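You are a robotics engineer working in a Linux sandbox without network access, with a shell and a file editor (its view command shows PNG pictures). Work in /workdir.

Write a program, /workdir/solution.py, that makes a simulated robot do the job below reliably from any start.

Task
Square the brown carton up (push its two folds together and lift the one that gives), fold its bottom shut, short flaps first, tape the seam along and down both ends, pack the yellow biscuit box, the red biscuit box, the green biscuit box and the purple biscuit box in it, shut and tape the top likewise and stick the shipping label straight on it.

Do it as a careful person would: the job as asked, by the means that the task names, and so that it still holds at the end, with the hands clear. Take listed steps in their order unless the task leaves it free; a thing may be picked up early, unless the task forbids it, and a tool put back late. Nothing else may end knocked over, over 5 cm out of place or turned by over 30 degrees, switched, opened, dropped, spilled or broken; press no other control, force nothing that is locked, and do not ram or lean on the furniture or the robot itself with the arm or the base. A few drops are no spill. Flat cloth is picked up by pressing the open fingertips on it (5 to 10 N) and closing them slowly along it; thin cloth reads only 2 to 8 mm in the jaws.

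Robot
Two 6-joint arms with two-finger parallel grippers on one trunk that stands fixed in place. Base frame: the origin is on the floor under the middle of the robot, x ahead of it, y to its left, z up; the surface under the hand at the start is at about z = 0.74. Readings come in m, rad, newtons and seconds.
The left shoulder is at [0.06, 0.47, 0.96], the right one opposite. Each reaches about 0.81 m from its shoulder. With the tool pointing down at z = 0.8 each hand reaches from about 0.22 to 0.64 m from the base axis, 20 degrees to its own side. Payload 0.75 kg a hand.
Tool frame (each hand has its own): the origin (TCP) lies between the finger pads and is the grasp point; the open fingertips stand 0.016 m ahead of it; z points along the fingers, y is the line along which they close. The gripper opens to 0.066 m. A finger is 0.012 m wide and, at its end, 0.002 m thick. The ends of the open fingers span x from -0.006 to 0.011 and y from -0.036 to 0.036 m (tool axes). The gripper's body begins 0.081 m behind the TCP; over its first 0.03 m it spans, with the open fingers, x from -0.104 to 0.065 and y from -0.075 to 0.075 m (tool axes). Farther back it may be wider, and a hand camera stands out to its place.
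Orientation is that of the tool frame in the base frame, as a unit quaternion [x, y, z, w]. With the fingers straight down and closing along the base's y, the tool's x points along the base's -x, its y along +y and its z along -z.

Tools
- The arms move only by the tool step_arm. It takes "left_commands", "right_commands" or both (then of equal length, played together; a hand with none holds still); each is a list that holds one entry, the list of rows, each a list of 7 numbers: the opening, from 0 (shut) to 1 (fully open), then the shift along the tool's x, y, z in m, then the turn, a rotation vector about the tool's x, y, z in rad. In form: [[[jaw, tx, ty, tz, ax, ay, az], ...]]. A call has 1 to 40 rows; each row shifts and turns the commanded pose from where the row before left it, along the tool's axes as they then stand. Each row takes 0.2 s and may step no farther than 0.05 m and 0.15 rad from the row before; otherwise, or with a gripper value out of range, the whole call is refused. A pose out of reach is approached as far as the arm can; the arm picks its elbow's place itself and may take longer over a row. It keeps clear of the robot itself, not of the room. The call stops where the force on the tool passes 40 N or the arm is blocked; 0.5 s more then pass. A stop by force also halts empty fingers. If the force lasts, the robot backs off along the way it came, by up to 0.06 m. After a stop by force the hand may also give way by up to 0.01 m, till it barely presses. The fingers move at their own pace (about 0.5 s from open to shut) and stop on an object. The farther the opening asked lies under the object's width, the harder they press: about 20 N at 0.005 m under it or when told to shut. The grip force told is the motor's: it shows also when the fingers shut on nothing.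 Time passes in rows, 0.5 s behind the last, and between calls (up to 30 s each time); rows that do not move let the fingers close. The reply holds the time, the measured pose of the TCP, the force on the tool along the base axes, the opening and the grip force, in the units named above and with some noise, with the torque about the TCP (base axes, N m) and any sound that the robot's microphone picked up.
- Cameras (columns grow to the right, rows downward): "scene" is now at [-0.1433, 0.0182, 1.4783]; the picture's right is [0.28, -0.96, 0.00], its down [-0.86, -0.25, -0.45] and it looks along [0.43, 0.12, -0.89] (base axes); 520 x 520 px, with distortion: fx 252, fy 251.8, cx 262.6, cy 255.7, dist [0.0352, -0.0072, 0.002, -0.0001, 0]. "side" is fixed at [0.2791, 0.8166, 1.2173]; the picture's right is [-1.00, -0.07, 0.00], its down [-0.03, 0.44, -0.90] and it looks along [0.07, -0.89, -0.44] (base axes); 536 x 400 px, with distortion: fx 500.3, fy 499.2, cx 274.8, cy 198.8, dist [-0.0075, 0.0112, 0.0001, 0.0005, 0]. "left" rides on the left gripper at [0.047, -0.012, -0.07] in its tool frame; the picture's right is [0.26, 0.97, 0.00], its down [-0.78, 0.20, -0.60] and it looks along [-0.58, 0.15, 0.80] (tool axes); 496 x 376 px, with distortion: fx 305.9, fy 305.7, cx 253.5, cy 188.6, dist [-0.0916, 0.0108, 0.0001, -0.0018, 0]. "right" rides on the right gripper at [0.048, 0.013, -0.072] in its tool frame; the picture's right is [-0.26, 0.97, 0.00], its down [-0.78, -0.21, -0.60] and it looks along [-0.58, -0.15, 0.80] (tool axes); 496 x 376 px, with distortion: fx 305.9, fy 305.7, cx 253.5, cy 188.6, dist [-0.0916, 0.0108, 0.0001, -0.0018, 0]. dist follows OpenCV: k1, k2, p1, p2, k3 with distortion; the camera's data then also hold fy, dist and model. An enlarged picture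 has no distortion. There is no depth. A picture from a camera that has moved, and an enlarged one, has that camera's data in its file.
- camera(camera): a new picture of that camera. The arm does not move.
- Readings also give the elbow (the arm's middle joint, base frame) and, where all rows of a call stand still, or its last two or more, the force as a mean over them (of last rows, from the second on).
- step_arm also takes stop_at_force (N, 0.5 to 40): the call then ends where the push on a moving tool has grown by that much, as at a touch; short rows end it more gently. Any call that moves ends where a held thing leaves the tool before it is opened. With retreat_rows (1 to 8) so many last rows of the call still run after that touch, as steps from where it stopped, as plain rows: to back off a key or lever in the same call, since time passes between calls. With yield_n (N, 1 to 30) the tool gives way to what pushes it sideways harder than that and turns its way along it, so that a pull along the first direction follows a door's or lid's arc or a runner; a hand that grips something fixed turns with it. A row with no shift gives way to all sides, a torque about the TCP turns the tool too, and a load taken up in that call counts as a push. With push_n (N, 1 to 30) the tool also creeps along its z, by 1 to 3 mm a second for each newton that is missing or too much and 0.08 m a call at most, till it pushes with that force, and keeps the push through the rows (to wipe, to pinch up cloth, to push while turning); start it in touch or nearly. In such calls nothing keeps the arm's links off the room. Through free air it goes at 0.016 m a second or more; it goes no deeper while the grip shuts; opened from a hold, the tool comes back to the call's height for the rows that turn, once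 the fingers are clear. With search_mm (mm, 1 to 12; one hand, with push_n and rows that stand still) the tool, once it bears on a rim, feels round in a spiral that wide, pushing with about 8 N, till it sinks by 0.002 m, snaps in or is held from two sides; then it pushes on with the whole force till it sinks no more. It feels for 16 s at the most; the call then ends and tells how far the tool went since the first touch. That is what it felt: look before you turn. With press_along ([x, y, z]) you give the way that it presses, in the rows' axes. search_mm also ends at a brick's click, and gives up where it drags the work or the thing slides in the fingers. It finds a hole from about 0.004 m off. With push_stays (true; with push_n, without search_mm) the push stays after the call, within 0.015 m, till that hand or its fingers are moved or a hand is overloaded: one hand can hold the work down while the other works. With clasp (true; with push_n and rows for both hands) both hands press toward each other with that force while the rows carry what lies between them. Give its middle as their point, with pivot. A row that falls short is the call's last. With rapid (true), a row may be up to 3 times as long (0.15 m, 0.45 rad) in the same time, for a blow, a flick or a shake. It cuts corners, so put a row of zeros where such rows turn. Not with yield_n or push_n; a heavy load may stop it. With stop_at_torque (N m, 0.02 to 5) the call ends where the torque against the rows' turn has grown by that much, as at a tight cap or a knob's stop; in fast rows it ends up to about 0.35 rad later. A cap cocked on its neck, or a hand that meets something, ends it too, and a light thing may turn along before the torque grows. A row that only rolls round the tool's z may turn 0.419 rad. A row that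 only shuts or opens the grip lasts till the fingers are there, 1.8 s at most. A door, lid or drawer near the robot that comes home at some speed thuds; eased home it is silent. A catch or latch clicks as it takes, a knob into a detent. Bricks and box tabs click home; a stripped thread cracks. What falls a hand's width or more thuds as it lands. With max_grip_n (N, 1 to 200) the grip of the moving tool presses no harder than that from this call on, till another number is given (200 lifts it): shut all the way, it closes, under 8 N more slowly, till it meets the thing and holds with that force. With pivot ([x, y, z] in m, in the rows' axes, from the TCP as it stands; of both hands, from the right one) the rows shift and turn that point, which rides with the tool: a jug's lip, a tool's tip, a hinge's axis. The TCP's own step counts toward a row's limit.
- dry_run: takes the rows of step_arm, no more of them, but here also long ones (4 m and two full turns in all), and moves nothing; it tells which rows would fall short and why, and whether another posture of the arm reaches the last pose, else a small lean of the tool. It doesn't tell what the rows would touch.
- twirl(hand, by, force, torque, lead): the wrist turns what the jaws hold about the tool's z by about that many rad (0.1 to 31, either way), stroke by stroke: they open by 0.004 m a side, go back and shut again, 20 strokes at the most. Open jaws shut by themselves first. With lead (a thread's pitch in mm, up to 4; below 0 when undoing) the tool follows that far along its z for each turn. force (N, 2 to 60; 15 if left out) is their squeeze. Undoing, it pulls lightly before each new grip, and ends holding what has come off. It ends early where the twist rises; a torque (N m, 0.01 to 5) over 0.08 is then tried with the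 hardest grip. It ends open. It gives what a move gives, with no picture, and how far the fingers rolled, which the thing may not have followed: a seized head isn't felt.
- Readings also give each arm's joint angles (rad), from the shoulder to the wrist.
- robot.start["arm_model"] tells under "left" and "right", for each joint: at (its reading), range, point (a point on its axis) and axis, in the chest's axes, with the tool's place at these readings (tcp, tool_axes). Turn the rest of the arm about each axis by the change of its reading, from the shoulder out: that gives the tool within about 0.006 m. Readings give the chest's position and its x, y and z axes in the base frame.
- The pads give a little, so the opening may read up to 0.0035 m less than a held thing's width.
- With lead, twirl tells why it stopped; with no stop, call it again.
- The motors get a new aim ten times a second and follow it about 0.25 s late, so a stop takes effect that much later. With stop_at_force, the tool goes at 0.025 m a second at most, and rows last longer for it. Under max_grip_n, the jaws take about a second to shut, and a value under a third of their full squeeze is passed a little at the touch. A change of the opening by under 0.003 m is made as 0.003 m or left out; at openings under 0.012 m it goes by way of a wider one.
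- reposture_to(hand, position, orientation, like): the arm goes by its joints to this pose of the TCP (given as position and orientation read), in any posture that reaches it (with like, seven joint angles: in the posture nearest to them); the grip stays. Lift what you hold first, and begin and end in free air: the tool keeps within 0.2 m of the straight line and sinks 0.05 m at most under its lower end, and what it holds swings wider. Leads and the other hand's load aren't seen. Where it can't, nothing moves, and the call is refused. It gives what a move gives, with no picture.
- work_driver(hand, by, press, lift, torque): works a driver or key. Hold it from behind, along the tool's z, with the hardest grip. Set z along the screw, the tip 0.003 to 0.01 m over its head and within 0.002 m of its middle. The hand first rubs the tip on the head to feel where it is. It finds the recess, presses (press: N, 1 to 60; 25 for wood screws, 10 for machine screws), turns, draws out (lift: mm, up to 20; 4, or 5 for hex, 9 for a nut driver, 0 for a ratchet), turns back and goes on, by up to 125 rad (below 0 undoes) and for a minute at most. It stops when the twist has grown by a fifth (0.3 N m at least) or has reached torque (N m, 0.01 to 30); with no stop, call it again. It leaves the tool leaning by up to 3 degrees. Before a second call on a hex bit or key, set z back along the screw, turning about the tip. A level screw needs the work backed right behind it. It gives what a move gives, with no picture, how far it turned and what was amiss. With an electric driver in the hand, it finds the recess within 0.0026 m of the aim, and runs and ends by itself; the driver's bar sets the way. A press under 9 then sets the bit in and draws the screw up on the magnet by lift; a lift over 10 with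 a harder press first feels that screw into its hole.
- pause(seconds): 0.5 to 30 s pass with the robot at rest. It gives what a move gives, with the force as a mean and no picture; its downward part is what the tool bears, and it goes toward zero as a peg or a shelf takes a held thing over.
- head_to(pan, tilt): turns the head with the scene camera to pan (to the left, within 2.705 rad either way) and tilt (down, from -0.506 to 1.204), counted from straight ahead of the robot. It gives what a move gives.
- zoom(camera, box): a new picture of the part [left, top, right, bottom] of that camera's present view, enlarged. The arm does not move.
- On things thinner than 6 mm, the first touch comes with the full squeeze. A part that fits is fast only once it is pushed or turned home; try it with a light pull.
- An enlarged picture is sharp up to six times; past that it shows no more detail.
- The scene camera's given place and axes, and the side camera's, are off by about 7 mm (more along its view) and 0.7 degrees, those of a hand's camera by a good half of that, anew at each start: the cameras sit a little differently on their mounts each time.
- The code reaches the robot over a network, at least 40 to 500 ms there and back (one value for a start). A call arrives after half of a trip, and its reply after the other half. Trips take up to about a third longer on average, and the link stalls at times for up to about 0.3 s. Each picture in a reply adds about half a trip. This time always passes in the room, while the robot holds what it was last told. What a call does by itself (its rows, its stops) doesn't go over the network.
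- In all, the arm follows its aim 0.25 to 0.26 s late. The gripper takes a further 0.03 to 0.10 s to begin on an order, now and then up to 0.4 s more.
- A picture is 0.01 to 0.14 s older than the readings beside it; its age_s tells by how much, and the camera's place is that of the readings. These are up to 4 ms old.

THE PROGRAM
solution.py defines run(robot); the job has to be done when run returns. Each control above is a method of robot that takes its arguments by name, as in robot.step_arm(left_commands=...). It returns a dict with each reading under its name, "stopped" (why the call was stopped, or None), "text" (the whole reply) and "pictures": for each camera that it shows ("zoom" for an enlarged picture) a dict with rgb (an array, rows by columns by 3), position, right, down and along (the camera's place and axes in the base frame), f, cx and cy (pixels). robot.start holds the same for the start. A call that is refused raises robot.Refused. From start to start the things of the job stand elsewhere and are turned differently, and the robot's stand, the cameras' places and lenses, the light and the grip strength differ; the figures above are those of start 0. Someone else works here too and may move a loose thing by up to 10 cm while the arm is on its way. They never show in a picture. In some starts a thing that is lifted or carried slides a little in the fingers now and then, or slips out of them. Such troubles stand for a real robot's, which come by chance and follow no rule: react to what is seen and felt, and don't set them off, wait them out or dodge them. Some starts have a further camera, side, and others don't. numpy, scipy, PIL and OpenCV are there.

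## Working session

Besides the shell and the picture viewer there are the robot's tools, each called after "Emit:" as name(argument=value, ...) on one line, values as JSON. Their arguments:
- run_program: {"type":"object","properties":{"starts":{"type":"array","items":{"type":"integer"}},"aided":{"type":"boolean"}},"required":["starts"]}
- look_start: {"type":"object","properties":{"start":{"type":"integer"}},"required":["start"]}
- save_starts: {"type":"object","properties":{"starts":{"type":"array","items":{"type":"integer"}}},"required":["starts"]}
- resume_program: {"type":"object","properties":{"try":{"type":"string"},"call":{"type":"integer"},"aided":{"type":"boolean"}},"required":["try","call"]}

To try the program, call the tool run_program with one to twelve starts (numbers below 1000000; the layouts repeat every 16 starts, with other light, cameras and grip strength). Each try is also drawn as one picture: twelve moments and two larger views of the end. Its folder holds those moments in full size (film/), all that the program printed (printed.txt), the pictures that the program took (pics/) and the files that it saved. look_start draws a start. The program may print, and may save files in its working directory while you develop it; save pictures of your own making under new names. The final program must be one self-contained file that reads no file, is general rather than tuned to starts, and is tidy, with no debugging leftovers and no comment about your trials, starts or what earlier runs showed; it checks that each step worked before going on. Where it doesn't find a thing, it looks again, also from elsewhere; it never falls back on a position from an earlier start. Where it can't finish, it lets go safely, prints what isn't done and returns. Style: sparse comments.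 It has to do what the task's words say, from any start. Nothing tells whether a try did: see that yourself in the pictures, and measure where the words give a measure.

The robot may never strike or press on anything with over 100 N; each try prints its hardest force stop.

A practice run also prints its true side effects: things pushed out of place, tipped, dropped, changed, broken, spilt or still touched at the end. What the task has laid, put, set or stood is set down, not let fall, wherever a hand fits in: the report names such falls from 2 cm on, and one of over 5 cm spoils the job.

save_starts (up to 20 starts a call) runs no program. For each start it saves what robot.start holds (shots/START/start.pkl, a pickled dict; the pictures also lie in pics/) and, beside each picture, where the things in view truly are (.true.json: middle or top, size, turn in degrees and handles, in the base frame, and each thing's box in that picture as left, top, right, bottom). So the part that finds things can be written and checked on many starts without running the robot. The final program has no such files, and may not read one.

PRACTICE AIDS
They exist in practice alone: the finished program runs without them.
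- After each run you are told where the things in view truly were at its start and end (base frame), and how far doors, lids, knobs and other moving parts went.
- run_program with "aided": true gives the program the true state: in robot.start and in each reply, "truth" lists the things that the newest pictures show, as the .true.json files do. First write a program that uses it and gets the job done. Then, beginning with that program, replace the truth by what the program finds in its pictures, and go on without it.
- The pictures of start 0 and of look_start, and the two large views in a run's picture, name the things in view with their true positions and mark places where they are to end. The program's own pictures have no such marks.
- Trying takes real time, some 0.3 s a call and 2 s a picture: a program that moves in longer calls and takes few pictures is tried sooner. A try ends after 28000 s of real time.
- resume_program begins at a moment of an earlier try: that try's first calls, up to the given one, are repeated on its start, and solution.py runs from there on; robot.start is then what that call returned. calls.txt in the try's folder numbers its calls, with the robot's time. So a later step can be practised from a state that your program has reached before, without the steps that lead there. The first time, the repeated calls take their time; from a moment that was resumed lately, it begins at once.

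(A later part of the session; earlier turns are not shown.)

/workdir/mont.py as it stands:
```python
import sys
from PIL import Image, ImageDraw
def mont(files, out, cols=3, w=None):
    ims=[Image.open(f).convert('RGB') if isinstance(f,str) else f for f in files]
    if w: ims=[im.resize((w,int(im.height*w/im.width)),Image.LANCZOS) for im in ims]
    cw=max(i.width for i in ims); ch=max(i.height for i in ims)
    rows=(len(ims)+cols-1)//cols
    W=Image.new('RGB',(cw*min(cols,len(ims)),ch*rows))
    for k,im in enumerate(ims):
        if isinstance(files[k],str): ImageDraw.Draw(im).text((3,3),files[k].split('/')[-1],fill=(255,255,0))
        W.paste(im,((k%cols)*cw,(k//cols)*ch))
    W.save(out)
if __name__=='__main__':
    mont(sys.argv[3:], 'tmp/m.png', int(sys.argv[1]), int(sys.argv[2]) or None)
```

```bash
cd /workdir && cat src/sight.py
```

```text
LABEL_TOP, GUN_HEIGHT = TABLE + 0.075, TABLE + 0.029
LABEL = (0.09, 0.06, 0.0004)
ROLL = np.array([0.1295, 0.0273, 0])
PINCH = np.array([0.002, 0, 0.011])
GUN_PIECES = ("gun handle", "gun roll", "gun nose")
OPEN, FLARED, SHUT = (0, 0, 0, 0), (-40, 0, 0, 0), (90, 90, 90, 90)
PLATE = [Block(frame(None, [-0.0317, 0, 0.828]), [0.4176, 1.206, 0.01], "dark"),
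         Block(frame(None, [-0.2064, 0, 0.836]), [0.0848, 0.0848, 0.006], "white", True)]
STANDS = [Block(frame(None, [-0.01, y, 0.88]), [0.2, 0.2, 0.09]) for y in (-0.52, 0.52)] + [Block(frame(None, [-0.2, 0, 1]), [0.04, 0.04, 0.33])]
FINGERTIPS = [b for s in (1, -1) for b in (
    Block(frame(None, [0.004, s * 0.0338, TIP - 0.002]), [0.01, 0.0015, 0.004], "dark"),
    part(frame(aim([0.337, -s * 0.087, 1], Y), [-0.001, s * 0.033, TIP]), [0.002, s * 0.0005, -0.016], [0.004, 0.001, 0.028], "dark"),
    part(frame(aim([-0.243, -s * 0.36, 1], Y), [0.009, s * 0.0345, TIP]), [-0.002, -s * 0.0005, -0.016], [0.004, 0.001, 0.028], "dark"))]


def lying_frame(F, angle):
    """The carton's middle when it lies on a long wall whose middle is F."""
    return F @ frame(np.column_stack([Y, Z, X]), [0, -WIDE * cos(angle), 0.003 + WIDE * sin(angle)])


def lying_parts(x, y, yaw, angle, bottom=OPEN):
    """The lying carton; its bottom, once shut, faces away from the robot."""
    return carton_parts(lying_frame(flat(x, y, TABLE, yaw), angle), angle, OPEN, bottom)


def standing_parts(C, angle=90, flaps=OPEN):
    """The carton under C, the middle of its upper creases; flaps go far, right, near, left."""
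    below = OPEN if C[2, 3] > TABLE + WALL + FLAP / 2 else SHUT
    return carton_parts(C @ frame(turn(Z, 90), [0, 0, -WALL / 2]), angle, below, flaps)


def gun_parts(G):
    return [part(G, [0.001, 0, 0], [0.12, 0.022, 0.026], "red"), part(G, ROLL, [0.1075, 0.1075, 0.0487], "tape", True),
            part(G, ROLL, [0.072, 0.072, 0.051], "red", True), part(G, ROLLER, [0.024, 0.024, 0.05], "dark", True),
            part(G, [0.145, -0.012, -0.0275], [0.2, 0.07, 0.003])]


def gun_blocks(G):
    return [part(G, [0.01, 0, 0], [0.14, 0.024, 0.03]), part(G, ROLL, [0.108, 0.108, 0.058], drum=True), part(G, [0.19, -0.015, 0], [0.114, 0.062, 0.058])]


def feeder_parts(x, y, yaw):
    L = flat(x, y, LABEL_TOP, yaw)
    return [Block(L, LABEL, "white"), part(L, [0.038, 0, -0.038], [0.118, 0.118, 0.074], "dark")]


def board_parts(x, y, yaw):
    return [part(flat(x, y, TABLE, yaw) @ frame(turn(Y, 17)), [0.002, 0, 0.154], [0.004, 0.412, 0.308], "white")]


def open_fingers(T):
    return [part(T, [0.003, s * 0.045, -0.025], [0.03, 0.024, 0.08]) for s in (1, -1)]


def table_grey(rgb):
    c = rgb.reshape(-1, 3) + 1.0
    return np.median(c[(np.abs(np.log(c / c[:, 1:2])).max(1) < 0.22) & (c[:, 1] > 70)], 0)


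def plane(z):
    return np.stack(np.meshgrid(np.arange(0.1, 0.8, 0.004), np.arange(-0.6, 0.6, 0.004), z, indexing="ij"), -1)[:, :, 0]


class Sight:
    """Finds things by laying models of them on the pictures, and keeps the rig's room up to date."""

    def __init__(self, rig):
        self.rig, self.robot = rig, rig.robot
        self.fix, self.grey, self.mount, self.seen, self.last = np.eye(4), {}, {}, {}, {}
        self.rated = {h: inv(rig.told(h)) @ View(self.robot.start["pictures"][h]).T for h in HANDS}

    def zoom(self, P, size):
        """The scene camera's enlarged view of everything within size of P."""
        whole = View(self.whole, self.fix)
        half = min(size * whole.K[0, 0] / at(inv(whole.T), P)[2], len(whole.rgb) / 2)
        corner = np.clip(whole.project(P) - half, 0, len(whole.rgb) - 2 * half)
        box = [int(v) for v in (*corner, *corner + int(2 * half))]
        return View(self.robot.zoom(camera="scene", box=box)["pictures"]["zoom"], self.fix, self.grey["scene"])

    def overview(self):
        return self.zoom([0.42, -0.03, TABLE], 0.5)

    def screens(self, *but):
        """What may hide a thing: the robot and the other things."""
        arms = [b for h in HANDS for b in carried(self.rig.pose(h), HAND) + [forearm(h, self.rig.joints(h))]]
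        return [DECK, PLATE[0], *arms, *(b for name, parts in self.seen.items() if name not in but for b in parts)]

    def align_head(self):
        """Correct the scene camera's place by the robot's own base plate."""
        self.fix = np.eye(4)
        self.robot.head_to(pan=0.0, tilt=1.0)
        self.whole = self.robot.camera(camera="scene")["pictures"]["scene"]
        whole = View(self.whole)
        self.grey["scene"] = table_grey(128 * whole.sample(whole.project(plane(TABLE)[35:125, 75:225])))
        views = [self.zoom(P, 0.22) for P in ([0.1, 0.45, 0.833], [0.1, -0.45, 0.833], [-0.22, 0.13, 0.833], [-0.22, -0.13, 0.833])]
        x, share = fit(views + [self.overview(), View(self.whole, grey=self.grey["scene"])], lambda *p: carried(motion(whole.eye, *p), PLATE), [0] * 6, [0.007] * 3 + [0.7] * 3, STANDS)
        if share > 0.5:
            self.fix = inv(whole.T) @ inv(motion(whole.eye, *x)) @ whole.T

    def unhidden(self, view, P, *but):
        """Which of the points no known thing hides."""
        screens = [Block(b.T, 2 * b.half + 0.008, drum=b.drum) for b in self.screens(*but)]
        depth = view.cast(screens, view.project(P).reshape(-1, 2))[1].reshape(P.shape[:-1])
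        return depth > at(inv(view.T), P)[..., 2]

    def spots(self, name, view, colours, z, size, yaws=(0,), count=3):
        """Where a patch of these colours and this size may lie at height z, as x, y and yaw, likeliest first."""
        P = plane(z)
        rgb = view.sample(view.project(P))
        like = cv2.morphologyEx(np.max([likeness(rgb, c) for c in colours], 0), cv2.MORPH_CLOSE, np.ones((3, 3)))
        like = (like - 0.4) * self.unhidden(view, P, name)
        around = np.stack(np.meshgrid(*[np.arange(-55, 56) * 0.004] * 2, indexing="ij"), -1)
        outside = [(np.abs(around @ turn(Z, yaw)[:2, :2]) - np.divide(size, 2)).max(2) for yaw in yaws]
        score = np.array([cv2.filter2D(like, -1, (d < 0) * 2.0 - (d < 0.016)) for d in outside])
        found = []
        for _ in range(count):
            k, i, j = np.unravel_index(score.argmax(), score.shape)
            found.append((*P[i, j, :2], yaws[k]))
            score[:, np.linalg.norm(P - P[i, j], axis=2) < 0.05] = -np.inf
        return found

    def find(self, name, model, guess, doubt, size, elsewhere, good=0.55, variants=lambda x: [x]):
        """The parameters of a thing's model: near guess, else near the guesses that elsewhere makes of other views."""
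        def middle(x):
            return np.mean([b.T[:3, 3] for b in model(*x)], 0)

        def search(view, guesses):
            return max((fit([view], model, x, doubt, screens) for x in guesses), key=lambda r: r[1])

        def examine(view, x):
            """A later variant has to fit clearly better than the first."""
            first, *others = [search(view, [y]) for y in variants(x)]
            return max([first] + [r for r in others if r[1] > first[1] + 0.08], key=lambda r: r[1])

        def sightings():
            if known:
                yield examine(self.zoom(middle(guess), size), guess)
            view = self.overview()
            x, _ = search(view, elsewhere(view))
            view = self.zoom(middle(x), size)
            yield examine(view, x)
            yield examine(view, search(view, elsewhere(view))[0])
            for view in self.peer(middle(guess) if known else np.array([0.42, 0, TABLE])):
                yield examine(view, search(view, known + elsewhere(view))[0])

        screens, known, best = self.screens(name), [] if guess is None else [guess], (None, 0.0)
        for x, share in sightings():
            self.note(name, x, share)
            best = max(best, (x, share), key=lambda r: r[1])
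            if share >= good:
                break
        if best[1] < 0.7 * good:
            raise Failed(f"the {name} was not found")
        self.seen[name], self.last[name] = model(*best[0]), best[0]
        return best[0]

    def glance(self, hand, P, toward=-Z, within=40):
        """A view of P through an idle hand's camera, if it can get there."""
        for q in self.lookouts(hand, P, 1, toward, within):
            self.rig.go(hand, jaw=1.0)
            shot = self.shoot(hand, q)
            self.rig.park(hand)
            yield self.hand_view(hand, shot)

    def peer(self, P):
        for hand in sorted(self.mount, key=lambda h: np.linalg.norm(P - SHOULDER[h])):
            if self.rig.parked(hand) and not self.rig.load[hand]:
                yield from self.glance(hand, P)

    def match(self, name, parts, doubt):
        """How far a thing lies from these parts, how well they fit it, and whether enough of it is in sight to tell."""
        middle, screens = np.mean([b.T[:3, 3] for b in parts], 0), self.screens(name)
        view = self.zoom(middle, 0.11 if name in BISCUITS else 0.22)
        x, share = fit([view], lambda x, y, yaw: carried(motion(middle, x, y, 0, 0, 0, yaw), parts), [0] * 3, [doubt, doubt, 600 * doubt], screens)
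        colours = view.outline(parts, screens)[4]
        self.note("confirm " + name, x, share, (colours[:, 0] != colours[:, 1]).sum())
        return np.hypot(*x[:2]), share, (colours[:, 0] != colours[:, 1]).sum() > 25

    def confirm(self, name, within=0.006):
        """Fail if a thing is plainly no longer where it was seen."""
        off, share, shown = self.match(name, self.seen[name], 0.005)
        if shown and (share < 0.3 or off > within):
            raise Failed(f"the {name} has been moved")

    def has_become(self, parts):
        """Whether the carton looks more like these parts than as it was last seen."""
        return self.match("carton", parts, 0.015)[1] > max(0.4, self.match("carton", self.seen["carton"], 0.015)[1])

    def between_fingers(self, hand, box):
        """A box as the open hand's own camera sees it from just above."""
        def model(x, y, yaw):
            return carried(motion(box.T[:3, 3], x, y, 0, 0, 0, yaw), [box])

        view = self.hand_view(hand, self.snap(hand))
        x, share = fit([view], model, [0] * 3, [0.005, 0.005, 3], open_fingers(self.rig.pose(hand)))
        self.note("near " + box.colour, x, share)
        if share < 0.3 or np.hypot(*x[:2]) > 0.015:
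            raise Failed(f"the {box.colour} box has been moved")
        return model(*x)[0]

    def note(self, *what):
        pass

    def carton(self, model, guess, doubt, z, elsewhere=None, **options):
        def around(_):
            return [[guess[0] + dx, guess[1] + dy, guess[2] + yaw, *guess[3:]]
                    for dx in np.linspace(-0.08, 0.08, 5) for dy in np.linspace(-0.08, 0.08, 5) for yaw in (-12, 0, 12)]

        x = self.find("carton", model, guess, doubt, 0.22, elsewhere or around, **options)
        T = flat(*x[:2], z, x[2])
        P = at(inv(T), np.vstack([b.points() for b in self.seen["carton"]]))
        self.rig.room["carton"] = part(T, (P.min(0) + P.max(0)) / 2, np.ptp(P, axis=0))
        return T, x[3:]

    def unsquared(self, F, angle=None):
        """The lying carton, flat or opened by any angle."""
        def elsewhere(view):
            places = self.spots("carton", view, ["card"], TABLE + 0.008, (0.227, 0.334), range(-60, 61, 4), 2)
            opened = [] if F is None else [(F[0, 3], F[1, 3] + dy, yaw_of(F), a) for dy in steps(-0.12, 0.06, 0.03) for a in (20, 40, 60, 80)]
            return [(x - WIDE * sin(yaw), y + WIDE * cos(yaw), yaw, 2) for x, y, yaw in places] + opened

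        guess = None if F is None else [*place_of(F), angle or 2]
        F, (angle,) = self.carton(lying_parts, guess, (0.01, 0.01, 3, 8 if angle else 3), TABLE, elsewhere)
        return F, max(2.0, angle - 2) if angle < 10 else angle

    def lying(self, F, angle, bottom=OPEN, doubt=10):
        """The lying carton: the middle of its lower wall, and the angle of its end walls."""
        F, (angle,) = self.carton(lambda *p: lying_parts(*p, bottom), [*place_of(F), angle], (0.012, 0.012, 4, doubt), TABLE)
        return F, angle

    def standing(self, C, *flaps):
        """The standing carton: the middle of its upper creases, and how far its upper flaps are folded, given guesses of that."""
        C, x = self.carton(lambda x, y, yaw, angle, *flaps: standing_parts(flat(x, y, C[2, 3], yaw), angle, flaps),
                           [*place_of(C), 90, *flaps[0]], [0.012, 0.012, 4, 2] + [1 if flaps[-1] is SHUT else 8] * 4, C[2, 3],
                           variants=lambda x: [x] + [[*x[:4], *other] for other in flaps[1:]])
        return C, x[1:]

    def biscuit(self, name):
        """A biscuit box on the table as a block, whichever face it rests on."""
        def model(x, y, yaw, face):
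            size = BOX[[[0, 1, 2], [0, 2, 1], [1, 2, 0]][round(face)]]
            return [Block(flat(x, y, TABLE + size[2] / 2, yaw), size, name)]

        def elsewhere(view):
            places = self.spots(name, view, [name], TABLE + 0.02, (0.085, 0.055), range(0, 180, 15), 2)
            return [(x, y, yaw + more, face) for x, y, yaw in places for more in (0, -30, 30, 90) for face in range(3)]

        def faces(x):
            return [(*x[:2], x[2] + more, face) for face in range(3) for more in (0, 90)]

        self.find(name, model, self.last.get(name), (0.008, 0.008, 12, 0.001), 0.11, elsewhere, variants=faces)
        self.rig.room[name] = self.seen[name][0]
        return self.seen[name][0]

    def gun(self):
        def lying(x, y, yaw):
            return flat(x, y, GUN_HEIGHT, yaw) @ frame(None, -ROLL)

        def elsewhere(view):
            places = self.spots("gun", view, ["tape", "red"], GUN_HEIGHT + 0.01, (0.1, 0.1), count=2)
            return [(x, y, yaw) for x, y, _ in places for yaw in range(-60, 61, 20)]

        G = lying(*self.find("gun", lambda *p: gun_parts(lying(*p)), self.last.get("gun"), (0.01, 0.01, 8), 0.2, elsewhere))
        self.rig.room.update(zip(GUN_PIECES, gun_blocks(G)))
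        return G

    def held_gun(self, grip, swings=(0,)):
        """The tool's pose in the frame of the gun that it holds, starting from the last such pose."""
        tool = self.rig.pose("right")

        def gun(swing, pry, twist, x, y, z):
            return tool @ motion(PINCH, 0, 0, 0, 0, swing, 0) @ motion(PINCH, 0, 0, 0, pry, 0, twist) @ inv(grip) @ frame(None, [x, y, z])

        view = self.zoom(at(tool @ inv(grip), [0.11, 0, 0]), 0.2)
        screens = [b for b in self.screens("gun") if not np.allclose(b.T, tool @ HAND[0].T)]
        x, share = max((fit([view], lambda *p: gun_parts(gun(*p)), [swing] + [0] * 5, [8, 3, 3, 0.005, 0.0015, 0.0015], screens)
                        for swing in swings), key=lambda r: r[1])
        self.note("held", x, share)
        return inv(gun(*x)) @ tool if share > 0.3 else grip

    def untaped(self, C):
        """Which of the seam and its two ends show bare card; tape is much less blue."""
        def bare(view, line):
            rgb = view.sample(view.project(at(C, np.array(line)[:, None] + np.outer([-0.014, -0.007, 0.007, 0.014, -0.05, -0.04, 0.04, 0.05], X))))
            blue = rgb[..., 2] / (rgb[..., 0] + 0.01)
            lane = np.median(blue[:, :4], 1) / np.percentile(blue[:, 4:], 30)
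            self.note("tape", view, at(C, line), lane)
            return ((lane > 0.88) & (lane < 1.25)).any()

        gaps = ["seam"] * int(bare(self.zoom(C[:3, 3], 0.14), [[0, y, 0.003] for y in steps(-0.09, 0.09, 0.01)]))
        for hand, s in SIGNS:
            wall = [[0, s * (LONG + 0.003), z] for z in steps(-0.03, -0.01, 0.005)]
            gaps += [f"{hand} end" for view in self.glance(hand, at(C, wall[0]), unit(-s * C[:3, 1] - 0.6 * Z), 22) if bare(view, wall)]
        return gaps

    def contents(self, C):
        """The boxes whose colour shows through the carton's opening."""
        view = self.zoom(C[:3, 3], 0.14)
        rgb = view.sample(view.project(at(C, [[[x, y, 0] for x in steps(-0.06, 0.06, 0.004)] for y in steps(-0.095, 0.095, 0.004)])))
        self.note("contents", [round(likeness(rgb, name).sum()) for name in BISCUITS])
        return {name for name in BISCUITS if likeness(rgb, name).sum() > 35}

    def label(self):
        def elsewhere(view):
            return self.spots("feeder", view, ["white"], LABEL_TOP, LABEL[:2], range(-45, 46, 5), 4)

        self.find("feeder", feeder_parts, self.last.get("feeder"), (0.006, 0.006, 5), 0.12, elsewhere)
        self.rig.room.update(zip(("label", "feeder"), self.seen["feeder"]))
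        return self.rig.room["label"].T

    def whiteness(self, T, length, width):
        """How much of a patch about T is white."""
        view = self.zoom(T[:3, 3], 0.14)
        P = [[[x, y, 0] for x in steps(-length / 2, length / 2, 0.004)] for y in steps(-width / 2, width / 2, 0.004)]
        return likeness(view.sample(view.project(at(T, P))), "white").mean()

    def on_feeder(self):
        return self.whiteness(self.seen["feeder"][0].T @ flat(0.02, 0, 0, 0), 0.04, 0.05) > 0.3

    def loose_label(self, L, doubt):
        """The label's middle near L, keeping its height and slope."""
        def shift(*p):
            return motion(L[:3, 3], *p[:2], 0, 0, 0, p[2]) @ L

        return shift(*self.find("label", lambda *p: [Block(shift(*p), LABEL, "white")], [0, 0, 0], doubt, 0.11, lambda _: [[0, 0, 0]], 0.35))

    def surroundings(self):
        """Enter the instruction board and the things of other jobs in the room."""
        def elsewhere(_):
            return [(x, y, 0) for x in (0.61, 0.67) for y in np.linspace(-0.25, 0.15, 5)]

        self.find("board", board_parts, None, (0.02, 0.03, 3), 0.3, elsewhere, 0.3)
        self.rig.room["board"] = part(self.seen["board"][0].T, [0.01, 0, 0], [0.024, 0.42, 0.31])
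        view, P = self.overview(), plane(TABLE)
        coloured = (np.ptp(view.sample(view.project(P)), axis=2) > 0.2) & self.unhidden(view, P)
        other = cv2.erode(coloured.astype(np.uint8), np.ones((3, 3))) > 0
        edge = P[other & (P[..., 1] > 0.1) & (P[..., 0] < 0.55), 1].min(initial=0.6) - 0.006
        self.rig.room["low things"] = Block(flat(0.38, edge + 0.3, TABLE + 0.015, 0), [0.4, 0.6, 0.03])
        self.rig.room["tall things"] = Block(flat(0.5, edge + 0.5, TABLE + 0.07, 0), [0.6, 0.6, 0.14])

    def shoot(self, hand, q):
        self.rig.travel(hand, q)
        self.rig.go(hand, self.rig.goal(hand), rest=2)
        return self.snap(hand)

    def snap(self, hand):
        return self.rig.joints(hand), self.robot.camera(camera=hand)["pictures"][hand]

    def hand_view(self, hand, shot, faults=None):
        q, pic = shot
        fix = inv(pose_for(hand, q, FAULTLESS) @ self.rated[hand]) @ pose_for(hand, q, faults) @ self.mount[hand]
        return View(pic, fix, self.grey[hand])

    def lookouts(self, hand, target, count=12, toward=-Z, within=66):
        """Varied postures in free air from which the hand's camera sees target, looking roughly in one direction."""
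        rng, ray, found = np.random.default_rng(1), self.rated[hand][:3, :3] @ unit([0, -0.25, 1]), []
        for R in Rot.random(20000, rng).as_matrix():
            if R @ ray @ toward > cos(within) and (R[2, 0] < -0.5 or (count - len(found)) % 2):
                T = frame(R, target - R @ (rng.uniform(0.24, 0.36) * ray + self.rated[hand][:3, 3]))
                P = hand_points(T, 1)
                found += [q for q in postures(hand, T) if slack(q) > 0.2 and abs(q[4]) > 0.3 and abs(q[3]) < 1.9 and P[:, 2].min() > LABEL_TOP + 0.03
                          and gap(np.vstack([P, forearm(hand, q).points()]), self.rig.room.values()) > 0.04][:1]
                if len(found) == count:
                    break
        while found:
            yield found.pop(int(np.argmin([np.abs(q - self.rig.arms[hand].q).max() for q in found])))

    def align_hand(self, hand, shots, things, middle):
        """Work out the arm's true geometry from its camera's pictures of its fingertips and of known things."""
        self.grey[hand] = table_grey(np.array([pic["rgb"][::4, ::4] for _, pic in shots]))
        fingers = View(dict(shots[0][1], rgb=np.median([pic["rgb"] for _, pic in shots], 0)), grey=self.grey[hand])
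        tool = fingers.T @ inv(self.rated[hand])
        shift, _ = max((fit([fingers], lambda *p: carried(tool @ frame(None, p), FINGERTIPS), depth * self.rated[hand][:3, 2], [0.004] * 3)
                        for depth in (-0.016, -0.008, 0, 0.008, 0.016)), key=lambda r: r[1])
        doubt = np.r_[[0.003] * 3, [0.45] * 3, np.radians([1, 1, 1, 2, 2, 2]), [0.002] * 3, [0.3] * 3]

        def geometry(p):
            p = p * doubt
            return (motion(SHOULDER[hand], *p[:6]), p[6:12], frame(None, p[12:15])), motion(TIP * Z, *-shift, *p[15:]) @ self.rated[hand]

        def misfit(p):
            faults, mount = geometry(p)
            errors = [tool @ pose_for(hand, q, faults) @ mount @ inv(camera) for q, tool, camera in sightings]
            return np.r_[np.ravel([((at(E, middle) - middle) / 0.0012, rotvec(E[:3, :3]) / 0.005) for E in errors]), p]

        p = np.zeros(len(doubt))
        for spread in (1.3, 0.7, 0.3):
            faults, self.mount[hand] = geometry(p)
            sightings = []
            for q, pic in shots:
                view = self.hand_view(hand, (q, pic), faults)
                T = view.T @ inv(self.mount[hand])
                screens = [DECK] + open_fingers(T)
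                x, share = fit([view], lambda *m: carried(inv(motion(T[:3, 3], *m)), things), [0] * 6, spread * np.repeat([0.008, 2.5], 3), screens)
                if share > 0.45:
                    sightings.append((q, T @ inv(pose_for(hand, q, faults)), motion(T[:3, 3], *x) @ view.T))
            result = least_squares(misfit, p, loss="soft_l1", f_scale=2)
            p = result.x
            self.note(hand, len(sightings), np.std(result.fun[:-len(p)]), 1000 * shift, p)
        FAULTS[hand], self.mount[hand] = geometry(p)
        if len(sightings) < 5:
            raise Failed(f"the {hand} camera does not show the things")


class Foresight(Sight):
    """Sees what is expected."""

    def __init__(self, rig, sight):
        self.rig, self.seen, self.last = rig, dict(sight.seen), copy.deepcopy(sight.last)

    def find(self, name, model, guess, *how, **options):
        self.seen[name] = model(*guess)
        return np.array(guess)

    def held_gun(self, grip, swings=(0,)):
        return gun_grip(SWING)

    def has_become(self, parts):
        return False

    def untaped(self, C):
        return []

    def confirm(self, name, within=0):
        pass
```

```bash
cd /workdir && sed -n 318,382p src/job.py; cat src/room.py
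```

```text
        """Fold both short flaps far in and hold them until their creases have set."""
        def finger(s, angle, r=0.046, up=0.0):
            p = [0.013, s * (LONG + 0.0015 - r * sin(angle)), r * cos(angle) - 0.0035 + up]
            return C @ tip_at(p, leaning(s * np.interp(angle, (30, 80, 100, 140), (12.5, 17, 17, 12.5)), 8))

        self.jaws(0, rest=0)
        self.enter_both(finger, (-30, 0.06, 0.06), (-30, 0.06), (90,), (146,))
        self.sight.confirm("carton")
        self.both(finger, (-30, 0.06), rest=1)
        self.rig.settle(*HANDS, within=0.002)
        self.both(finger, (0, 0.054), 30, 55, 80, 100, 120, 140, 150, speed=0.08, rest=1)
        self.note("short over")
        self.rig.pause(30)
        self.rig.pause(20)
        self.both(finger, 120, 100, 80, 55, (55, 0.05, 0.07), speed=0.1)

    def long_flaps(self, C, bent, middle, goal, far=86, rest=45):
        """Pinch the long flaps at opposite ends, slide the carton to middle, bend them to far and slide it on to goal."""
        def carton(share):
            return blend(C, middle, share) if share <= 1 else blend(middle, goal, share - 1)

        def pinch(s, angle, share=1.0, back=0.0, up=0.0):
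            R = upright(inward(s, 31.5))
            angle = max(angle, bent[s])
            T = shifted(carton(share), up * Z) @ frame(turn(Y, s * angle), [-s * WIDE, 0, 0])
            return T @ tip_at(np.array([-s * 0.0015, s * 0.08, 0.045]) - back * R[:, 2], R)

        start = min(bent.values())
        slide = [(0, v, 0, 0.004) for v in np.linspace(0, 1, 5)] + [0]
        bend = list(np.linspace(0, far, 9))
        ease = list(np.linspace(far, rest, 4))
        onward = [(rest, v, 0, 0.003) for v in np.linspace(1, 2, 5)] * (middle is not goal) + [(rest, 2)]
        self.jaws(0.6, rest=0)
        self.enter_both(pinch, (start, 0, 0.06, 0.04), (start, 0, 0.05), (start, 0), (start / 2, 0), *slide, *bend, *ease, *onward, (rest, 2, 0.05))
        self.sight.confirm("carton")
        self.both(pinch, (start, 0, 0.05), rest=1)
        self.rig.settle(*HANDS, within=0.002)
        self.both(pinch, (start, 0), speed=0.08, rest=1)
        self.pinch_both()
        self.both(pinch, (start / 2, 0), (0, 0), spin=0.4)
        for share in (0.5, 1, 1.5, 2):
            self.rig.fits(body(carton(share), 0.05))
        self.both(pinch, *slide, speed=0.08, spin=0.3, rest=1)
        self.note("slid")
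        self.both(pinch, *bend, spin=0.4, rest=1)
        self.note("bent")
        self.rig.pause(25)
        self.both(pinch, *ease, spin=0.4, rest=1)
        self.both(pinch, *onward, speed=0.08, spin=0.3, rest=1)
        self.jaws(0.4)
        self.both(pinch, (rest, 2, 0.05), (rest, 2, 0.06, 0.05), speed=0.1)

    def press_shut(self, C, pitch=35, yaw=0):
        """Press both long flaps flat with the left hand's open fingers."""
        rig = self.rig
        path = [C @ tip_at([0, 0.04, z], upright(turn(Z, yaw) @ inward(1, pitch))) for z in (0.085, 0.06, 0.012, 0.005)]
        rig.move(jaw={"left": 1.0})
        rig.enter("left", path)
        self.sight.confirm("carton")
        rig.place(left=path[1], within=0.002)
        rig.go("left", path[2], speed=0.05, push=-7 * Z)
        rig.move(jaw={"left": 0.65}, rest=1)
        rig.go("left", path[3], push=-18 * Z, rest=1)
        self.note("pressed")



@cache
def grid(lo, hi, step=0.012):
    axes = [np.linspace(a, b, 2 + int((b - a) / step)) for a, b in zip(lo, hi)]
    P = np.stack(np.meshgrid(*axes), -1).reshape(-1, 3)
    return P[(np.isclose(P, lo) | np.isclose(P, hi)).sum(1) >= 1]


def finger_corners(s):
    """Cross-section of the +y finger, shut, at s behind its tip."""
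    t = min(s, 0.065)
    return [(x, y, TIP - s) for x in (-0.003 - 0.34 * t, 0.01 + 0.29 * t) for y in (0.087 * t, 0.0015 + 0.36 * t)]


FINGER = np.array([p for s in np.arange(0, 0.091, 0.009) for p in finger_corners(s)])
BODY = np.vstack([grid(*b) for b in (((-0.018, -0.075, -0.101), (0.018, 0.075, -0.076)),
                                     ((0.035, -0.027, -0.097), (0.063, 0.027, -0.072)),
                                     ((-0.112, -0.025, -0.134), (-0.03, 0.025, -0.091)),
                                     ((-0.035, -0.03, -0.23), (0.035, 0.03, -0.101)))])


def hand_points(T, jaw, fingers=True):
    side = FINGER + [0, 0.033 * jaw, 0]
    return at(T, np.vstack([BODY, side, side * [1, -1, 1]]) if fingers else BODY)


class Block:
    """A cuboid or drum: its middle as a frame, its size and its colour."""

    def __init__(self, T, size, colour=None, drum=False):
        self.T, self.half, self.colour, self.drum = T, np.array(size) / 2, colour, drum

    @cached_property
    def bounds(self):
        reach = np.abs(self.T[:3, :3]) @ self.half
        return (self.T[:3, 3] - reach).tolist(), (self.T[:3, 3] + reach).tolist()

    def meets(self, lo, hi):
        return all(a < d and c < b for a, b, c, d in zip(lo, hi, *self.bounds))

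    def gap(self, P):
        P = at(inv(self.T), P)
        d = np.column_stack([np.hypot(P[:, 0], P[:, 1]), np.abs(P[:, 2])]) - self.half[1:] if self.drum else np.abs(P) - self.half
        return float((np.linalg.norm(np.maximum(d, 0), axis=1) + np.minimum(d.max(1), 0)).min())

    def points(self):
        return at(self.T, grid(tuple(-self.half), tuple(self.half), 0.02))

    def hit(self, eye, rays):
        """How far each ray goes to meet it, and the normal there."""
        o, d = at(inv(self.T), eye) / self.half, rays @ self.T[:3, :3] / self.half + 1e-9
        near, far = (-np.sign(d) - o) / d, (np.sign(d) - o) / d
        if self.drum:
            a, b = (d[:, :2] ** 2).sum(1), d[:, :2] @ o[:2]
            root = np.sqrt(np.maximum(b * b - a * (o[:2] @ o[:2] - 1), 0))
            near[:, :2], far[:, :2] = ((-b - root) / a)[:, None], ((-b + root) / a)[:, None]
        t = near.max(1)
        return np.where((t > 0) & (t < far.min(1)), t, np.inf), self.T[:3, :3].T[near.argmax(1)]

    def edges(self, eye, step):
        """Points along its edges in units of its half size, and the edges' directions."""
        def spread(length):
            n = int(length / step) + 1
            return (np.arange(n) + 0.5) * 2 / n - 1

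        lines, corners = [], [(a, b) for a in (-1, 1) for b in (-1, 1)]
        if self.drum:
            o = at(inv(self.T), eye)[:2] / self.half[:2]
            sides = np.arctan2(o[1], o[0]) + np.array([-1, 1]) * np.arccos(1 / max(1, np.hypot(*o)))
            corners = list(zip(np.cos(sides), np.sin(sides)))
            lines = [([cos(a), sin(a), z], [-sin(a), cos(a), 0]) for a in 180 * spread(6.3 * self.half[0]) for z in (-1, 1)]
        for k in (2,) if self.drum else range(3):
            lines += [(np.insert(np.array(c, float), k, t), np.eye(3)[k]) for c in corners for t in spread(2 * self.half[k])]
        return np.array(lines).swapaxes(0, 1)


DECK = Block(frame(None, [-0.13, 0, 0.787]), [0.6, 1.3, 0.092])


HAND = [Block(frame(None, p), size) for p, size in (([0.003, 0, -0.03], [0.04, 0.09, 0.092]),
                                                    ([0, 0, -0.089], [0.036, 0.15, 0.025]),
                                                    ([0.045, 0, -0.085], [0.036, 0.054, 0.025]),
                                                    ([-0.07, 0, -0.113], [0.084, 0.05, 0.043]),
                                                    ([0, 0, -0.17], [0.07, 0.06, 0.13]))]


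def forearm(hand, q):
    T = pose_for(hand, np.r_[q[:4], 0, 0])
    return Block(T @ frame(None, [0, 0, -WRIST - FORE / 2]), [0.06, 0.06, FORE])


def gap(P, blocks, table=True, most=0.045):
    lo, hi = (P.min(0) - most).tolist(), (P.max(0) + most).tolist()
    return min([most] + [lo[2] + most - TABLE] * table + [b.gap(P) for b in blocks if b.meets(lo, hi)])


def sweep(hand, a, b):
    """Postures from a to b, each within one row of the last; only the wrist's pitch moves while it is straight."""
    stops = [a, b]
    if a[4] * b[4] < 0:
        middle = a + (b - a) * np.clip(a[4] / (a[4] - b[4]), 0.3, 0.7)
        stops[1:1] = [np.r_[middle[:4], 0.3 * np.sign(q[4]), middle[5]] for q in (a, b)]
    way = []
    for a, b in zip(stops, stops[1:]):
        poses = [pose_for(hand, q) for q in np.linspace(a, b, 9)]
        n = 8 * max(max(np.linalg.norm(B[:3, 3] - A[:3, 3]) / 0.038, np.linalg.norm(rotvec(A[:3, :3].T @ B[:3, :3])) / 0.125)
                    for A, B in zip(poses, poses[1:]))
        way += list(np.linspace(a, b, 2 + int(max(n, np.abs(b - a).max() / 0.18)))[1:])
    return way


def free_way(hand, start, end, shape, blocks, spare=0.03):
    """Postures from start to end that keep the hand clear of the blocks, as far as its two ends allow."""
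    def clearance(q):
        return gap(at(pose_for(hand, q), shape), blocks)

    def exits(q):
        T = pose_for(hand, q)
        out = np.sign(SHOULDER[hand][1]) * Y
        ways = [[q]]
        for d in (0.07 * Z, -0.07 * T[:3, 2], 0.14 * Z, 0.1 * Z + 0.12 * out, 0.22 * Z + 0.1 * out):
            way = [q]
            for P in between(T, shifted(T, d), 0.035):
                way.append(joints_for(hand, P, way[-1]))
                if slack(way[-1]) < 0.02 or np.abs(way[-1] - way[-2]).max() > 0.5:
                    break
            else:
                ways.append(way)
        aloft = postures(hand, frame(aim(-Z, Y), [0.27, 0.33 * out[1], 1.05]))[0][:3]
        ways += [w + sweep(hand, w[-1], np.r_[aloft, w[-1][3:]]) for w in ways[:4]]
        return [(w, min(map(clearance, w))) for w in ways]

    enough = min(spare, clearance(start) - 0.002, clearance(end) - 0.002)
    pairs = sorted(((a, b) for a in exits(start) for b in exits(end)), key=lambda p: len(p[0][0]) + len(p[1][0]))
    best = (-1.0, None)
    for (a, gap_a), (b, gap_b) in pairs:
        if min(gap_a, gap_b) > best[0]:
            middle = sweep(hand, a[-1], b[-1])
            gaps = [clearance(q) for q in middle]
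            inner = min(gaps[3:-3], default=spare) - spare + enough
            best = max(best, (min(gap_a, gap_b, inner, *gaps), a[1:] + middle + b[-2::-1]), key=lambda r: r[0])
            if best[0] >= enough:
                break
    return best[1]


class Rehearsal(Rig):
    """Goes through moves in thought, and rates them 1 if they leave enough room, else less."""

    def __init__(self, rig, floor):
        self.reply, self.keep_awake = rig.reply, rig.keep_awake
        self.keep_awake()
        self.room, self.load, self.arms = dict(rig.room), dict(rig.load), copy.deepcopy(rig.arms)
        self.rating, self.floor = 1.0, floor
        self.in_the_way, self.swept = set(), [np.zeros((0, 3))]

    def rate(self, value, what):
        self.rating = min(self.rating, value)
        if self.rating <= self.floor:
            raise Failed(f"no room: {what}")

    def clear(self, P, what, spare, deck):
        self.swept.append(P[P[:, 2] < TABLE + 0.05])
        lo, hi = (P.min(0) - 0.02).tolist(), (P.max(0) + 0.02).tolist()
        for name, block in self.room.items():
            if name != "carton" and (deck or name != "deck") and block.meets(lo, hi):
                rating = block.gap(P) / (deck if name == "deck" else spare)
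                if name not in BISCUITS:
                    self.rate(rating, f"{what} and {name}")
                elif rating < 0.7:
                    self.in_the_way.add(name)

    def fits(self, block):
        flat_lying = block.half[2] < 0.01
        self.clear(block.points(), "carton", 0.008, 0 if flat_lying else 0.014)

    def play(self, steps, pushes):
        rows = list(zip(*steps.values()))
        for poses in rows:
            for hand, T in zip(steps, poses):
                arm = self.arms[hand]
                change = np.abs(T - arm.goal)
                if max(change[:, 3].max() / 0.01, change.max() / 0.08) > (1e-4 if poses is rows[-1] else 1):
                    q = joints_for(hand, T, arm.q)
                    if slack(q) < 0 or np.abs(q - arm.q).max() > 0.7:
                        raise Failed(f"the {hand} hand cannot reach {np.round(T[:3, 3], 2)}")
                    self.rate(min(slack(q) / 0.05, (abs(q[4]) - 0.08) / 0.08), f"{hand} joints")
                    arm.goal, arm.q = T, q
                    self.inspect(hand)

    def inspect(self, hand):
        arm = self.arms[hand]
        body, loads = at(arm.goal, BODY), [at(arm.goal, block.points()) for block in self.load[hand]]
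        self.clear(hand_points(arm.goal, arm.jaw), f"{hand} hand", 0.012, 0.02 - 0.006 * (arm.goal[2, 3] < 0.85))
        self.rate((body[:, 2].min() - TABLE) / 0.015, f"{hand} hand and table")
        for P in loads:
            self.clear(P, f"{hand} load", 0.012, 0.02)
        if np.linalg.norm(arm.goal[:3, 3] - self.goal(OTHER[hand])[:3, 3]) < 0.4:
            self.rate(gap(np.vstack([body, *loads]), self.blocks(OTHER[hand])[1:], False, 0.012) / 0.01, "the two arms")

    def travel(self, hand, end):
        self.arms[hand].rebase(pose_for(hand, end), end)
        self.inspect(hand)

    def pose(self, hand):
        return self.arms[hand].goal

    def listen(self):
        return "rip"

    def pause(self, seconds):
        pass

    def feel(self, *hands):
        self.move(**{h: shifted(self.goal(h), -0.006 * Z) for h in hands})

    def check_grip(self, hand, what, least, most):
        pass
```

```bash
cd /workdir && grep -n -A40 "## step 11" runs/090_start22/log.txt | cut -c1-220 | head -60; ls runs/090_start22/*.jpg | tail -12
```

```text
228:## step 11 sticking the label on try 0 call 810 t=1661 real=1352
229-  811 see carton [0.372 -0.0307 28.5 90.1 90 90 90 90] 0.75 ?
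230-  814 see feeder [0.344 0.192 7.93] 0.66 true [0.345, 0.192, 0.815] -82.0 0
231-  rated stick 0.58 [-1 42 -60]
232-  823 peeled: lag [-4 0 -3] [5 1 -1] o 0.3 65.6 0.372 -0.031 29 th90 ft90 lt90
233-  825 see carton [0.372 -0.0306 28.6 90.4 89.9 90 90 90] 0.74 0.372 -0.031 29 th90 ft90 lt90
234-  830 see label [-0.00427 0.000368 10.1] 0.43 true [0.348, -0.049, 0.878] -163.0 42
235-  837 laid: lag [-1 -1 -2] [-2 1 -3] o 0.3 29.6 0.372 -0.032 29 th90 bt90 ft90 lt90 rt90
236-  857 see carton [0.372 -0.0298 28.5 90.3 90 90 90 90] 0.75 ?
237-  860 see label [-0.0011 0.00232 -19] 0.98 true [0.343, -0.044, 0.835] -170.0 0
238-## end 861 ? real=1407
runs/090_start22/v0805_tape.jpg
runs/090_start22/v0810_tape.jpg
runs/090_start22/v0811_carton.jpg
runs/090_start22/v0814_feeder.jpg
runs/090_start22/v0817_confirm_feeder.jpg
runs/090_start22/v0824_peeled.jpg
runs/090_start22/v0825_carton.jpg
runs/090_start22/v0830_label.jpg
runs/090_start22/v0838_laid.jpg
runs/090_start22/v0857_carton.jpg
runs/090_start22/v0860_label.jpg
runs/090_start22/v0861_end.jpg
```

```bash
cd /workdir && for s in 17 19 23 26 29 31; do echo "== $s"; grep -A40 "## step 11" runs/090_start$s/log.txt | cut -c1-200 | grep -E "rated|label|feeder|laid"; done; python3 mont.py 3 1500 runs/090_start22/v0814_feeder.jpg runs/090_start22/v0824_peeled.jpg runs/090_start22/v0830_label.jpg runs/090_start22/v0838_laid.jpg runs/090_start22/v0860_label.jpg runs/090_start22/v0861_end.jpg
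```

```text
== 17
## step 11 sticking the label on try 0 call 892 t=1895 real=1468
  896 see feeder [0.4 0.187 -0.768] 0.65 true [0.4, 0.187, 0.815] -91.0 0
  912 see label [-0.00205 -0.00405 -0.489] 0.83 true [0.342, -0.055, 0.871] -152.0 33
  916 laid: lag [-2 2 -1] [-2 0 3] o 0.2 29.8 0.368 -0.029 29 th90 bt90 ft90 lt90 rt90
  940 see label [0.00214 -0.00153 0.843] 0.98 true [0.342, -0.044, 0.835] -151.0 0
== 19
## step 11 sticking the label on try 0 call 1020 t=1662 real=1408
  1024 see feeder [0.433 0.2 0.0163] 0.67 true [0.433, 0.2, 0.815] -90.0 0
  1040 see label [0.00571 -0.000139 2] 0.73 true [0.352, -0.047, 0.875] -148.0 33
  1047 laid: lag [-1 1 -1] [-0 3 0] o 0.0 29.6 0.372 -0.029 30 th90 bt90 ft90 lt90 rt90
  1070 see label [0.00173 0.00482 0.355] 0.97 true [0.346, -0.038, 0.835] -149.0 0
== 23
## step 11 sticking the label on try 0 call 800 t=1578 real=1294
  804 see feeder [0.492 0.141 23.2] 0.59 true [0.49, 0.141, 0.815] -67.0 0
  820 see label [-0.00424 -0.000306 6.57] 0.55 true [0.345, -0.05, 0.88] -157.0 32
  827 laid: lag [-0 -0 -3] [1 0 -1] o 0.2 29.6 0.373 -0.027 27 th90 bt90 ft90 lt90 rt90
  851 see label [0.000793 -0.000152 -10.4] 0.97 true [0.345, -0.042, 0.835] -163.0 0
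== 26
## step 11 sticking the label on try 0 call 817 t=1572 real=1285
  821 see feeder [0.468 0.245 -2.16] 0.64 true [0.47, 0.246, 0.815] -92.0 0
  837 see label [0.00328 -0.00286 -0.0961] 0.85 true [0.356, -0.058, 0.871] -152.0 32
  842 laid: lag [0 1 0] [-3 -1 -4] o 0.2 29.8 0.376 -0.034 28 th90 bt90 ft90 lt90 rt90
  865 see label [0.000341 -0.00088 0.274] 0.97 true [0.348, -0.05, 0.835] -152.0 0
== 29
## step 11 sticking the label on try 0 call 827 t=1684 real=1316
  831 see feeder [0.522 0.157 -35.6] 0.59 true [0.521, 0.156, 0.815] -126.0 0
  847 see label [0.000449 -0.00469 -1.16] 0.78 true [0.342, -0.056, 0.878] -154.0 32
  853 laid: lag [3 1 0] [-9 2 -7] o 0.4 29.6 0.371 -0.032 27 th90 bt90 ft90 lt90 rt90
  876 see label [-0.00766 0.0022 0.343] 0.98 true [0.336, -0.043, 0.835] -153.0 0
== 31
## step 11 sticking the label on try 0 call 840 t=1512 real=1318
  844 see feeder [0.495 0.32 -1.54] 0.56 true [0.493, 0.319, 0.815] -92.0 0
  860 see label [-0.00258 -0.00229 -0.885] 0.82 true [0.345, -0.054, 0.87] -150.0 33
  867 laid: lag [-0 2 -1] [-8 -1 -11] o 0.0 29.6 0.370 -0.029 30 th90 bt90 ft90 lt90 rt90
  891 see label [0.0033 -0.00178 0.564] 0.97 true [0.345, -0.045, 0.835] -149.0 0
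```

View /workdir/tmp/m.png

```text
read_image /workdir/tmp/m.png failed: ret.returncode=1, ret.stderr=b'convert: the picture is 4500x3000 pixels; each side may be at most 4096\n'
```

```bash
cd /workdir && python3 mont.py 3 450 runs/090_start22/v0814_feeder.jpg runs/090_start22/v0824_peeled.jpg runs/090_start22/v0830_label.jpg runs/090_start23/v0820_label.jpg runs/090_start22/v0860_label.jpg runs/090_start17/v0912_label.jpg; for s in 17 19 23 26 29 31; do grep "rated stick" runs/090_start$s/log.txt; done
```

```text
(no output)
```

View /workdir/tmp/m.png

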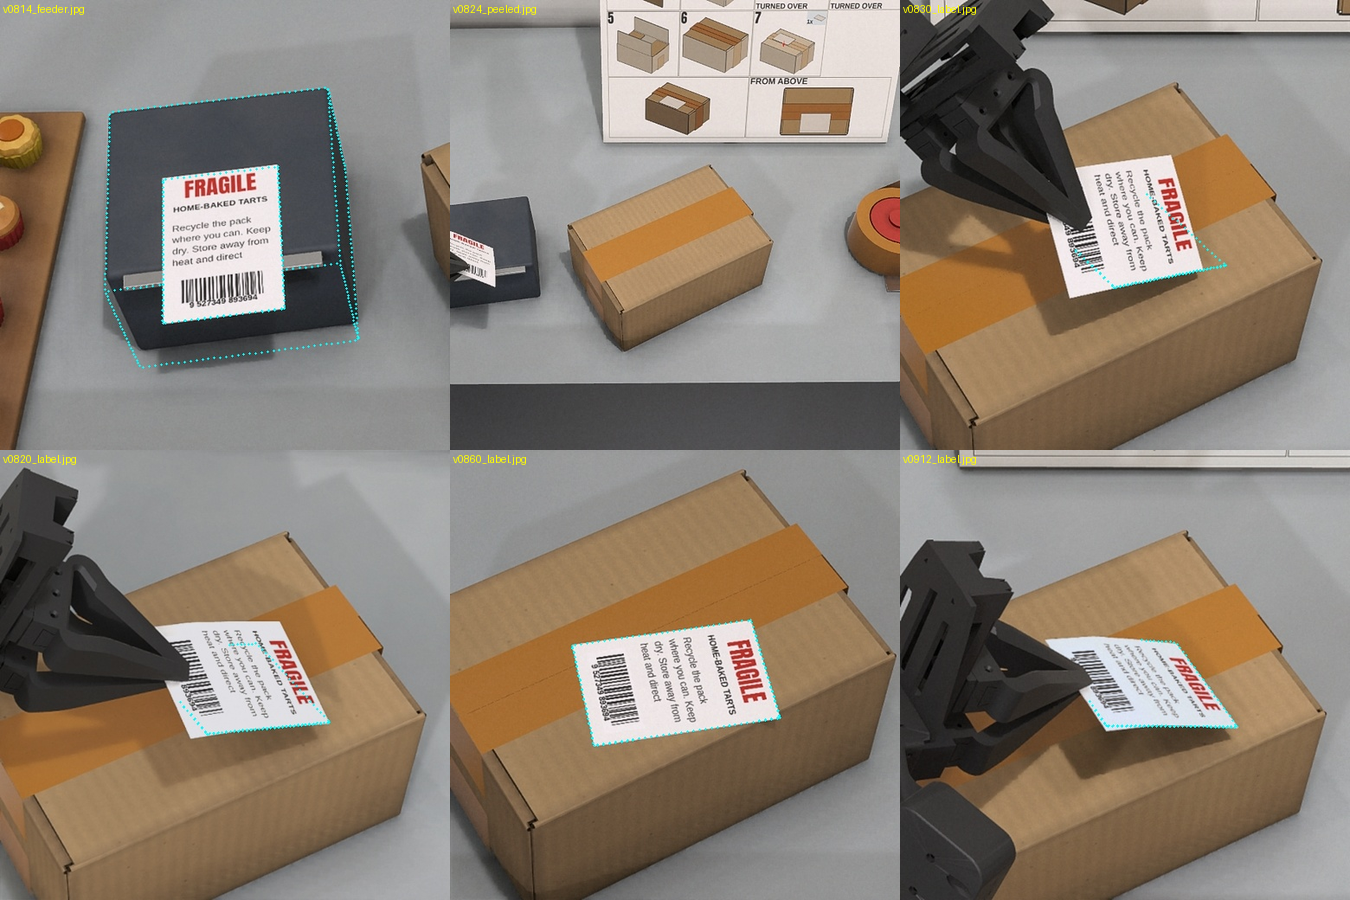

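```bash
cd /workdir && cut -c1-230 runs/090_start16/log.txt | sed -n 1,200p | grep -v "confirm" | tail -n +14 | head -100
```

```text
## step 1 squaring the carton try 1 call 136 t=254 real=421
  141 see purple [0.429 -0.0728 -3.8 0] 0.22 err [-72 2] -5
  aside red left 0.51 0.25 0
  153 see near red [0.000594 0.00137 0.52] 0.81 
  155 gripped red: lag [-0 -2 0] [7 -2 5] o 48.5 66.0 0.251 0.015 -12 th2 
  165 see red [0.509 0.249 -0.147 0] 0.53 err [1 -0] -0
  167 see red [0.509 0.249 -0.151 0] 0.53 err [1 -0] -0
  167 see red [0.509 0.249 -0.135 0] 0.53 err [1 -0] -0
  173 see carton [0.252 0.0154 -11.8 2.53] 0.87 ?
  rated drag 0.99 [(0.252 0.015 -12) (0.335 0.130 0) 0.06 0.03]
  short [3.23 -0.417] [6.07 -0.314] 2.49 6.29
  short [0.375 -1.41] [2.84 -1.33] 2.49 6.29
  short [-0.26 -1.57] [2.08 -1.54] 2.49 6.29
  194 see carton [0.336 0.129 -1.28 2.59] 0.84 ?
  rated square 0.56 [(0.336 0.129 -1) 2 0.12 -0.035 27]
  felt [6.44 0.754]
  ahead 6 0.133
  ahead 7.5 1.02
  ahead 13 1.2
  ahead 20 -0.993
  223 30: lag [-6 -0 -4] [2 3 6] o 0.0 66.0 0.329 0.113 0 th30 tilt2 z0.779 
  ahead 30 0.284
  ahead 45 1.33
  ahead 60 3.35
  227 75: lag [-1 2 -3] [1 -3 -3] o 0.0 66.0 0.326 0.037 2 th80 tilt5 z0.817 
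  ahead 75 6.59
  ahead 90 6.4
  ahead 105 9.12
  ahead 120 7.32
  232 137: lag [1 -6 7] [-0 -0 -4] o 0.0 66.0 0.324 -0.006 3 th135 tilt35 z0.868 
  ahead 137 -8.58
  242 see carton [0.345 0.0253 5.75 98] 0.12 ?
  244 see carton [0.406 0.104 8.38 8.47] 0.32 ?
  244 see carton [0.399 0.159 7.57 8.91] 0.35 ?
  249 see carton [0.372 0.0672 9.16 0.615] 0.50 0.403 0.098 9 th72 tilt8 z0.823 
  254 see carton [0.493 0.119 -42.6 1.1] 0.33 0.403 0.098 9 th72 tilt8 z0.822 
!! TROUBLE 254 the carton did not stay open ['square_up']
## step 1 squaring the carton try 2 call 264 t=497 real=613
  266 see yellow [0.528 0.162 110 0] 0.02 err [1 -0] 0
  268 see yellow [0.5 -0.08 0 0] 0.00 err [-27 -242] 70
  268 see yellow [0.5 -0.08 0 0] 0.00 err [-27 -242] 70
  276 see green [0.523 0.033 64.5 0] 0.00 err [-45 -23] -22
  278 see green [0.5 -0.08 0 0] 0.00 err [-68 -136] -87
  278 see green [0.5 -0.08 0 0] 0.00 err [-68 -136] -87
  283 see green [0.579 0.0551 86.7 0] 0.57 err [11 -1] -0
  aside purple right 0.6 -0.18 0
  296 see near purple [0.000712 0.000762 -0.0663] 0.82 
  298 gripped purple: lag [5 -1 3] [-9 -5 -19] o 65.8 0.0 0.375 0.140 9 th72 tilt12 z0.824 bt13
!! TROUBLE 299 the purple box is not in the right hand ['make_room', 'set_aside', 'pick', 'check_grip']
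## step 1 squaring the carton try 3 call 309 t=572 real=671
  311 see yellow [0.528 0.161 110 0] 0.00 err [1 -1] 1
  313 see yellow [0.276 -0.256 0 0] 0.00 err [-251 -418] 71
  313 see yellow [0.276 -0.256 0 0] 0.00 err [-251 -418] 71
  321 see green [0.579 0.0551 86.7 0] 0.00 err [11 -1] -0
  323 see green [0.54 0.144 15 0] 0.00 err [-28 88] -72
  323 see green [0.54 0.144 15 0] 0.00 err [-28 88] -72
  aside purple right 0.6 -0.18 0
  340 see near purple [0.000551 0.00114 0.424] 0.84 
  342 gripped purple: lag [4 -1 3] [-6 -5 -17] o 65.8 0.0 0.370 0.144 6 th72 tilt12 z0.824 bt14
!! TROUBLE 343 the purple box is not in the right hand ['make_room', 'set_aside', 'pick', 'check_grip']
## step 1 squaring the carton try 4 call 353 t=643 real=726
!! CRASH SystemError('stop') [('carry_out', 2266), ('job_note', 2382)]
```

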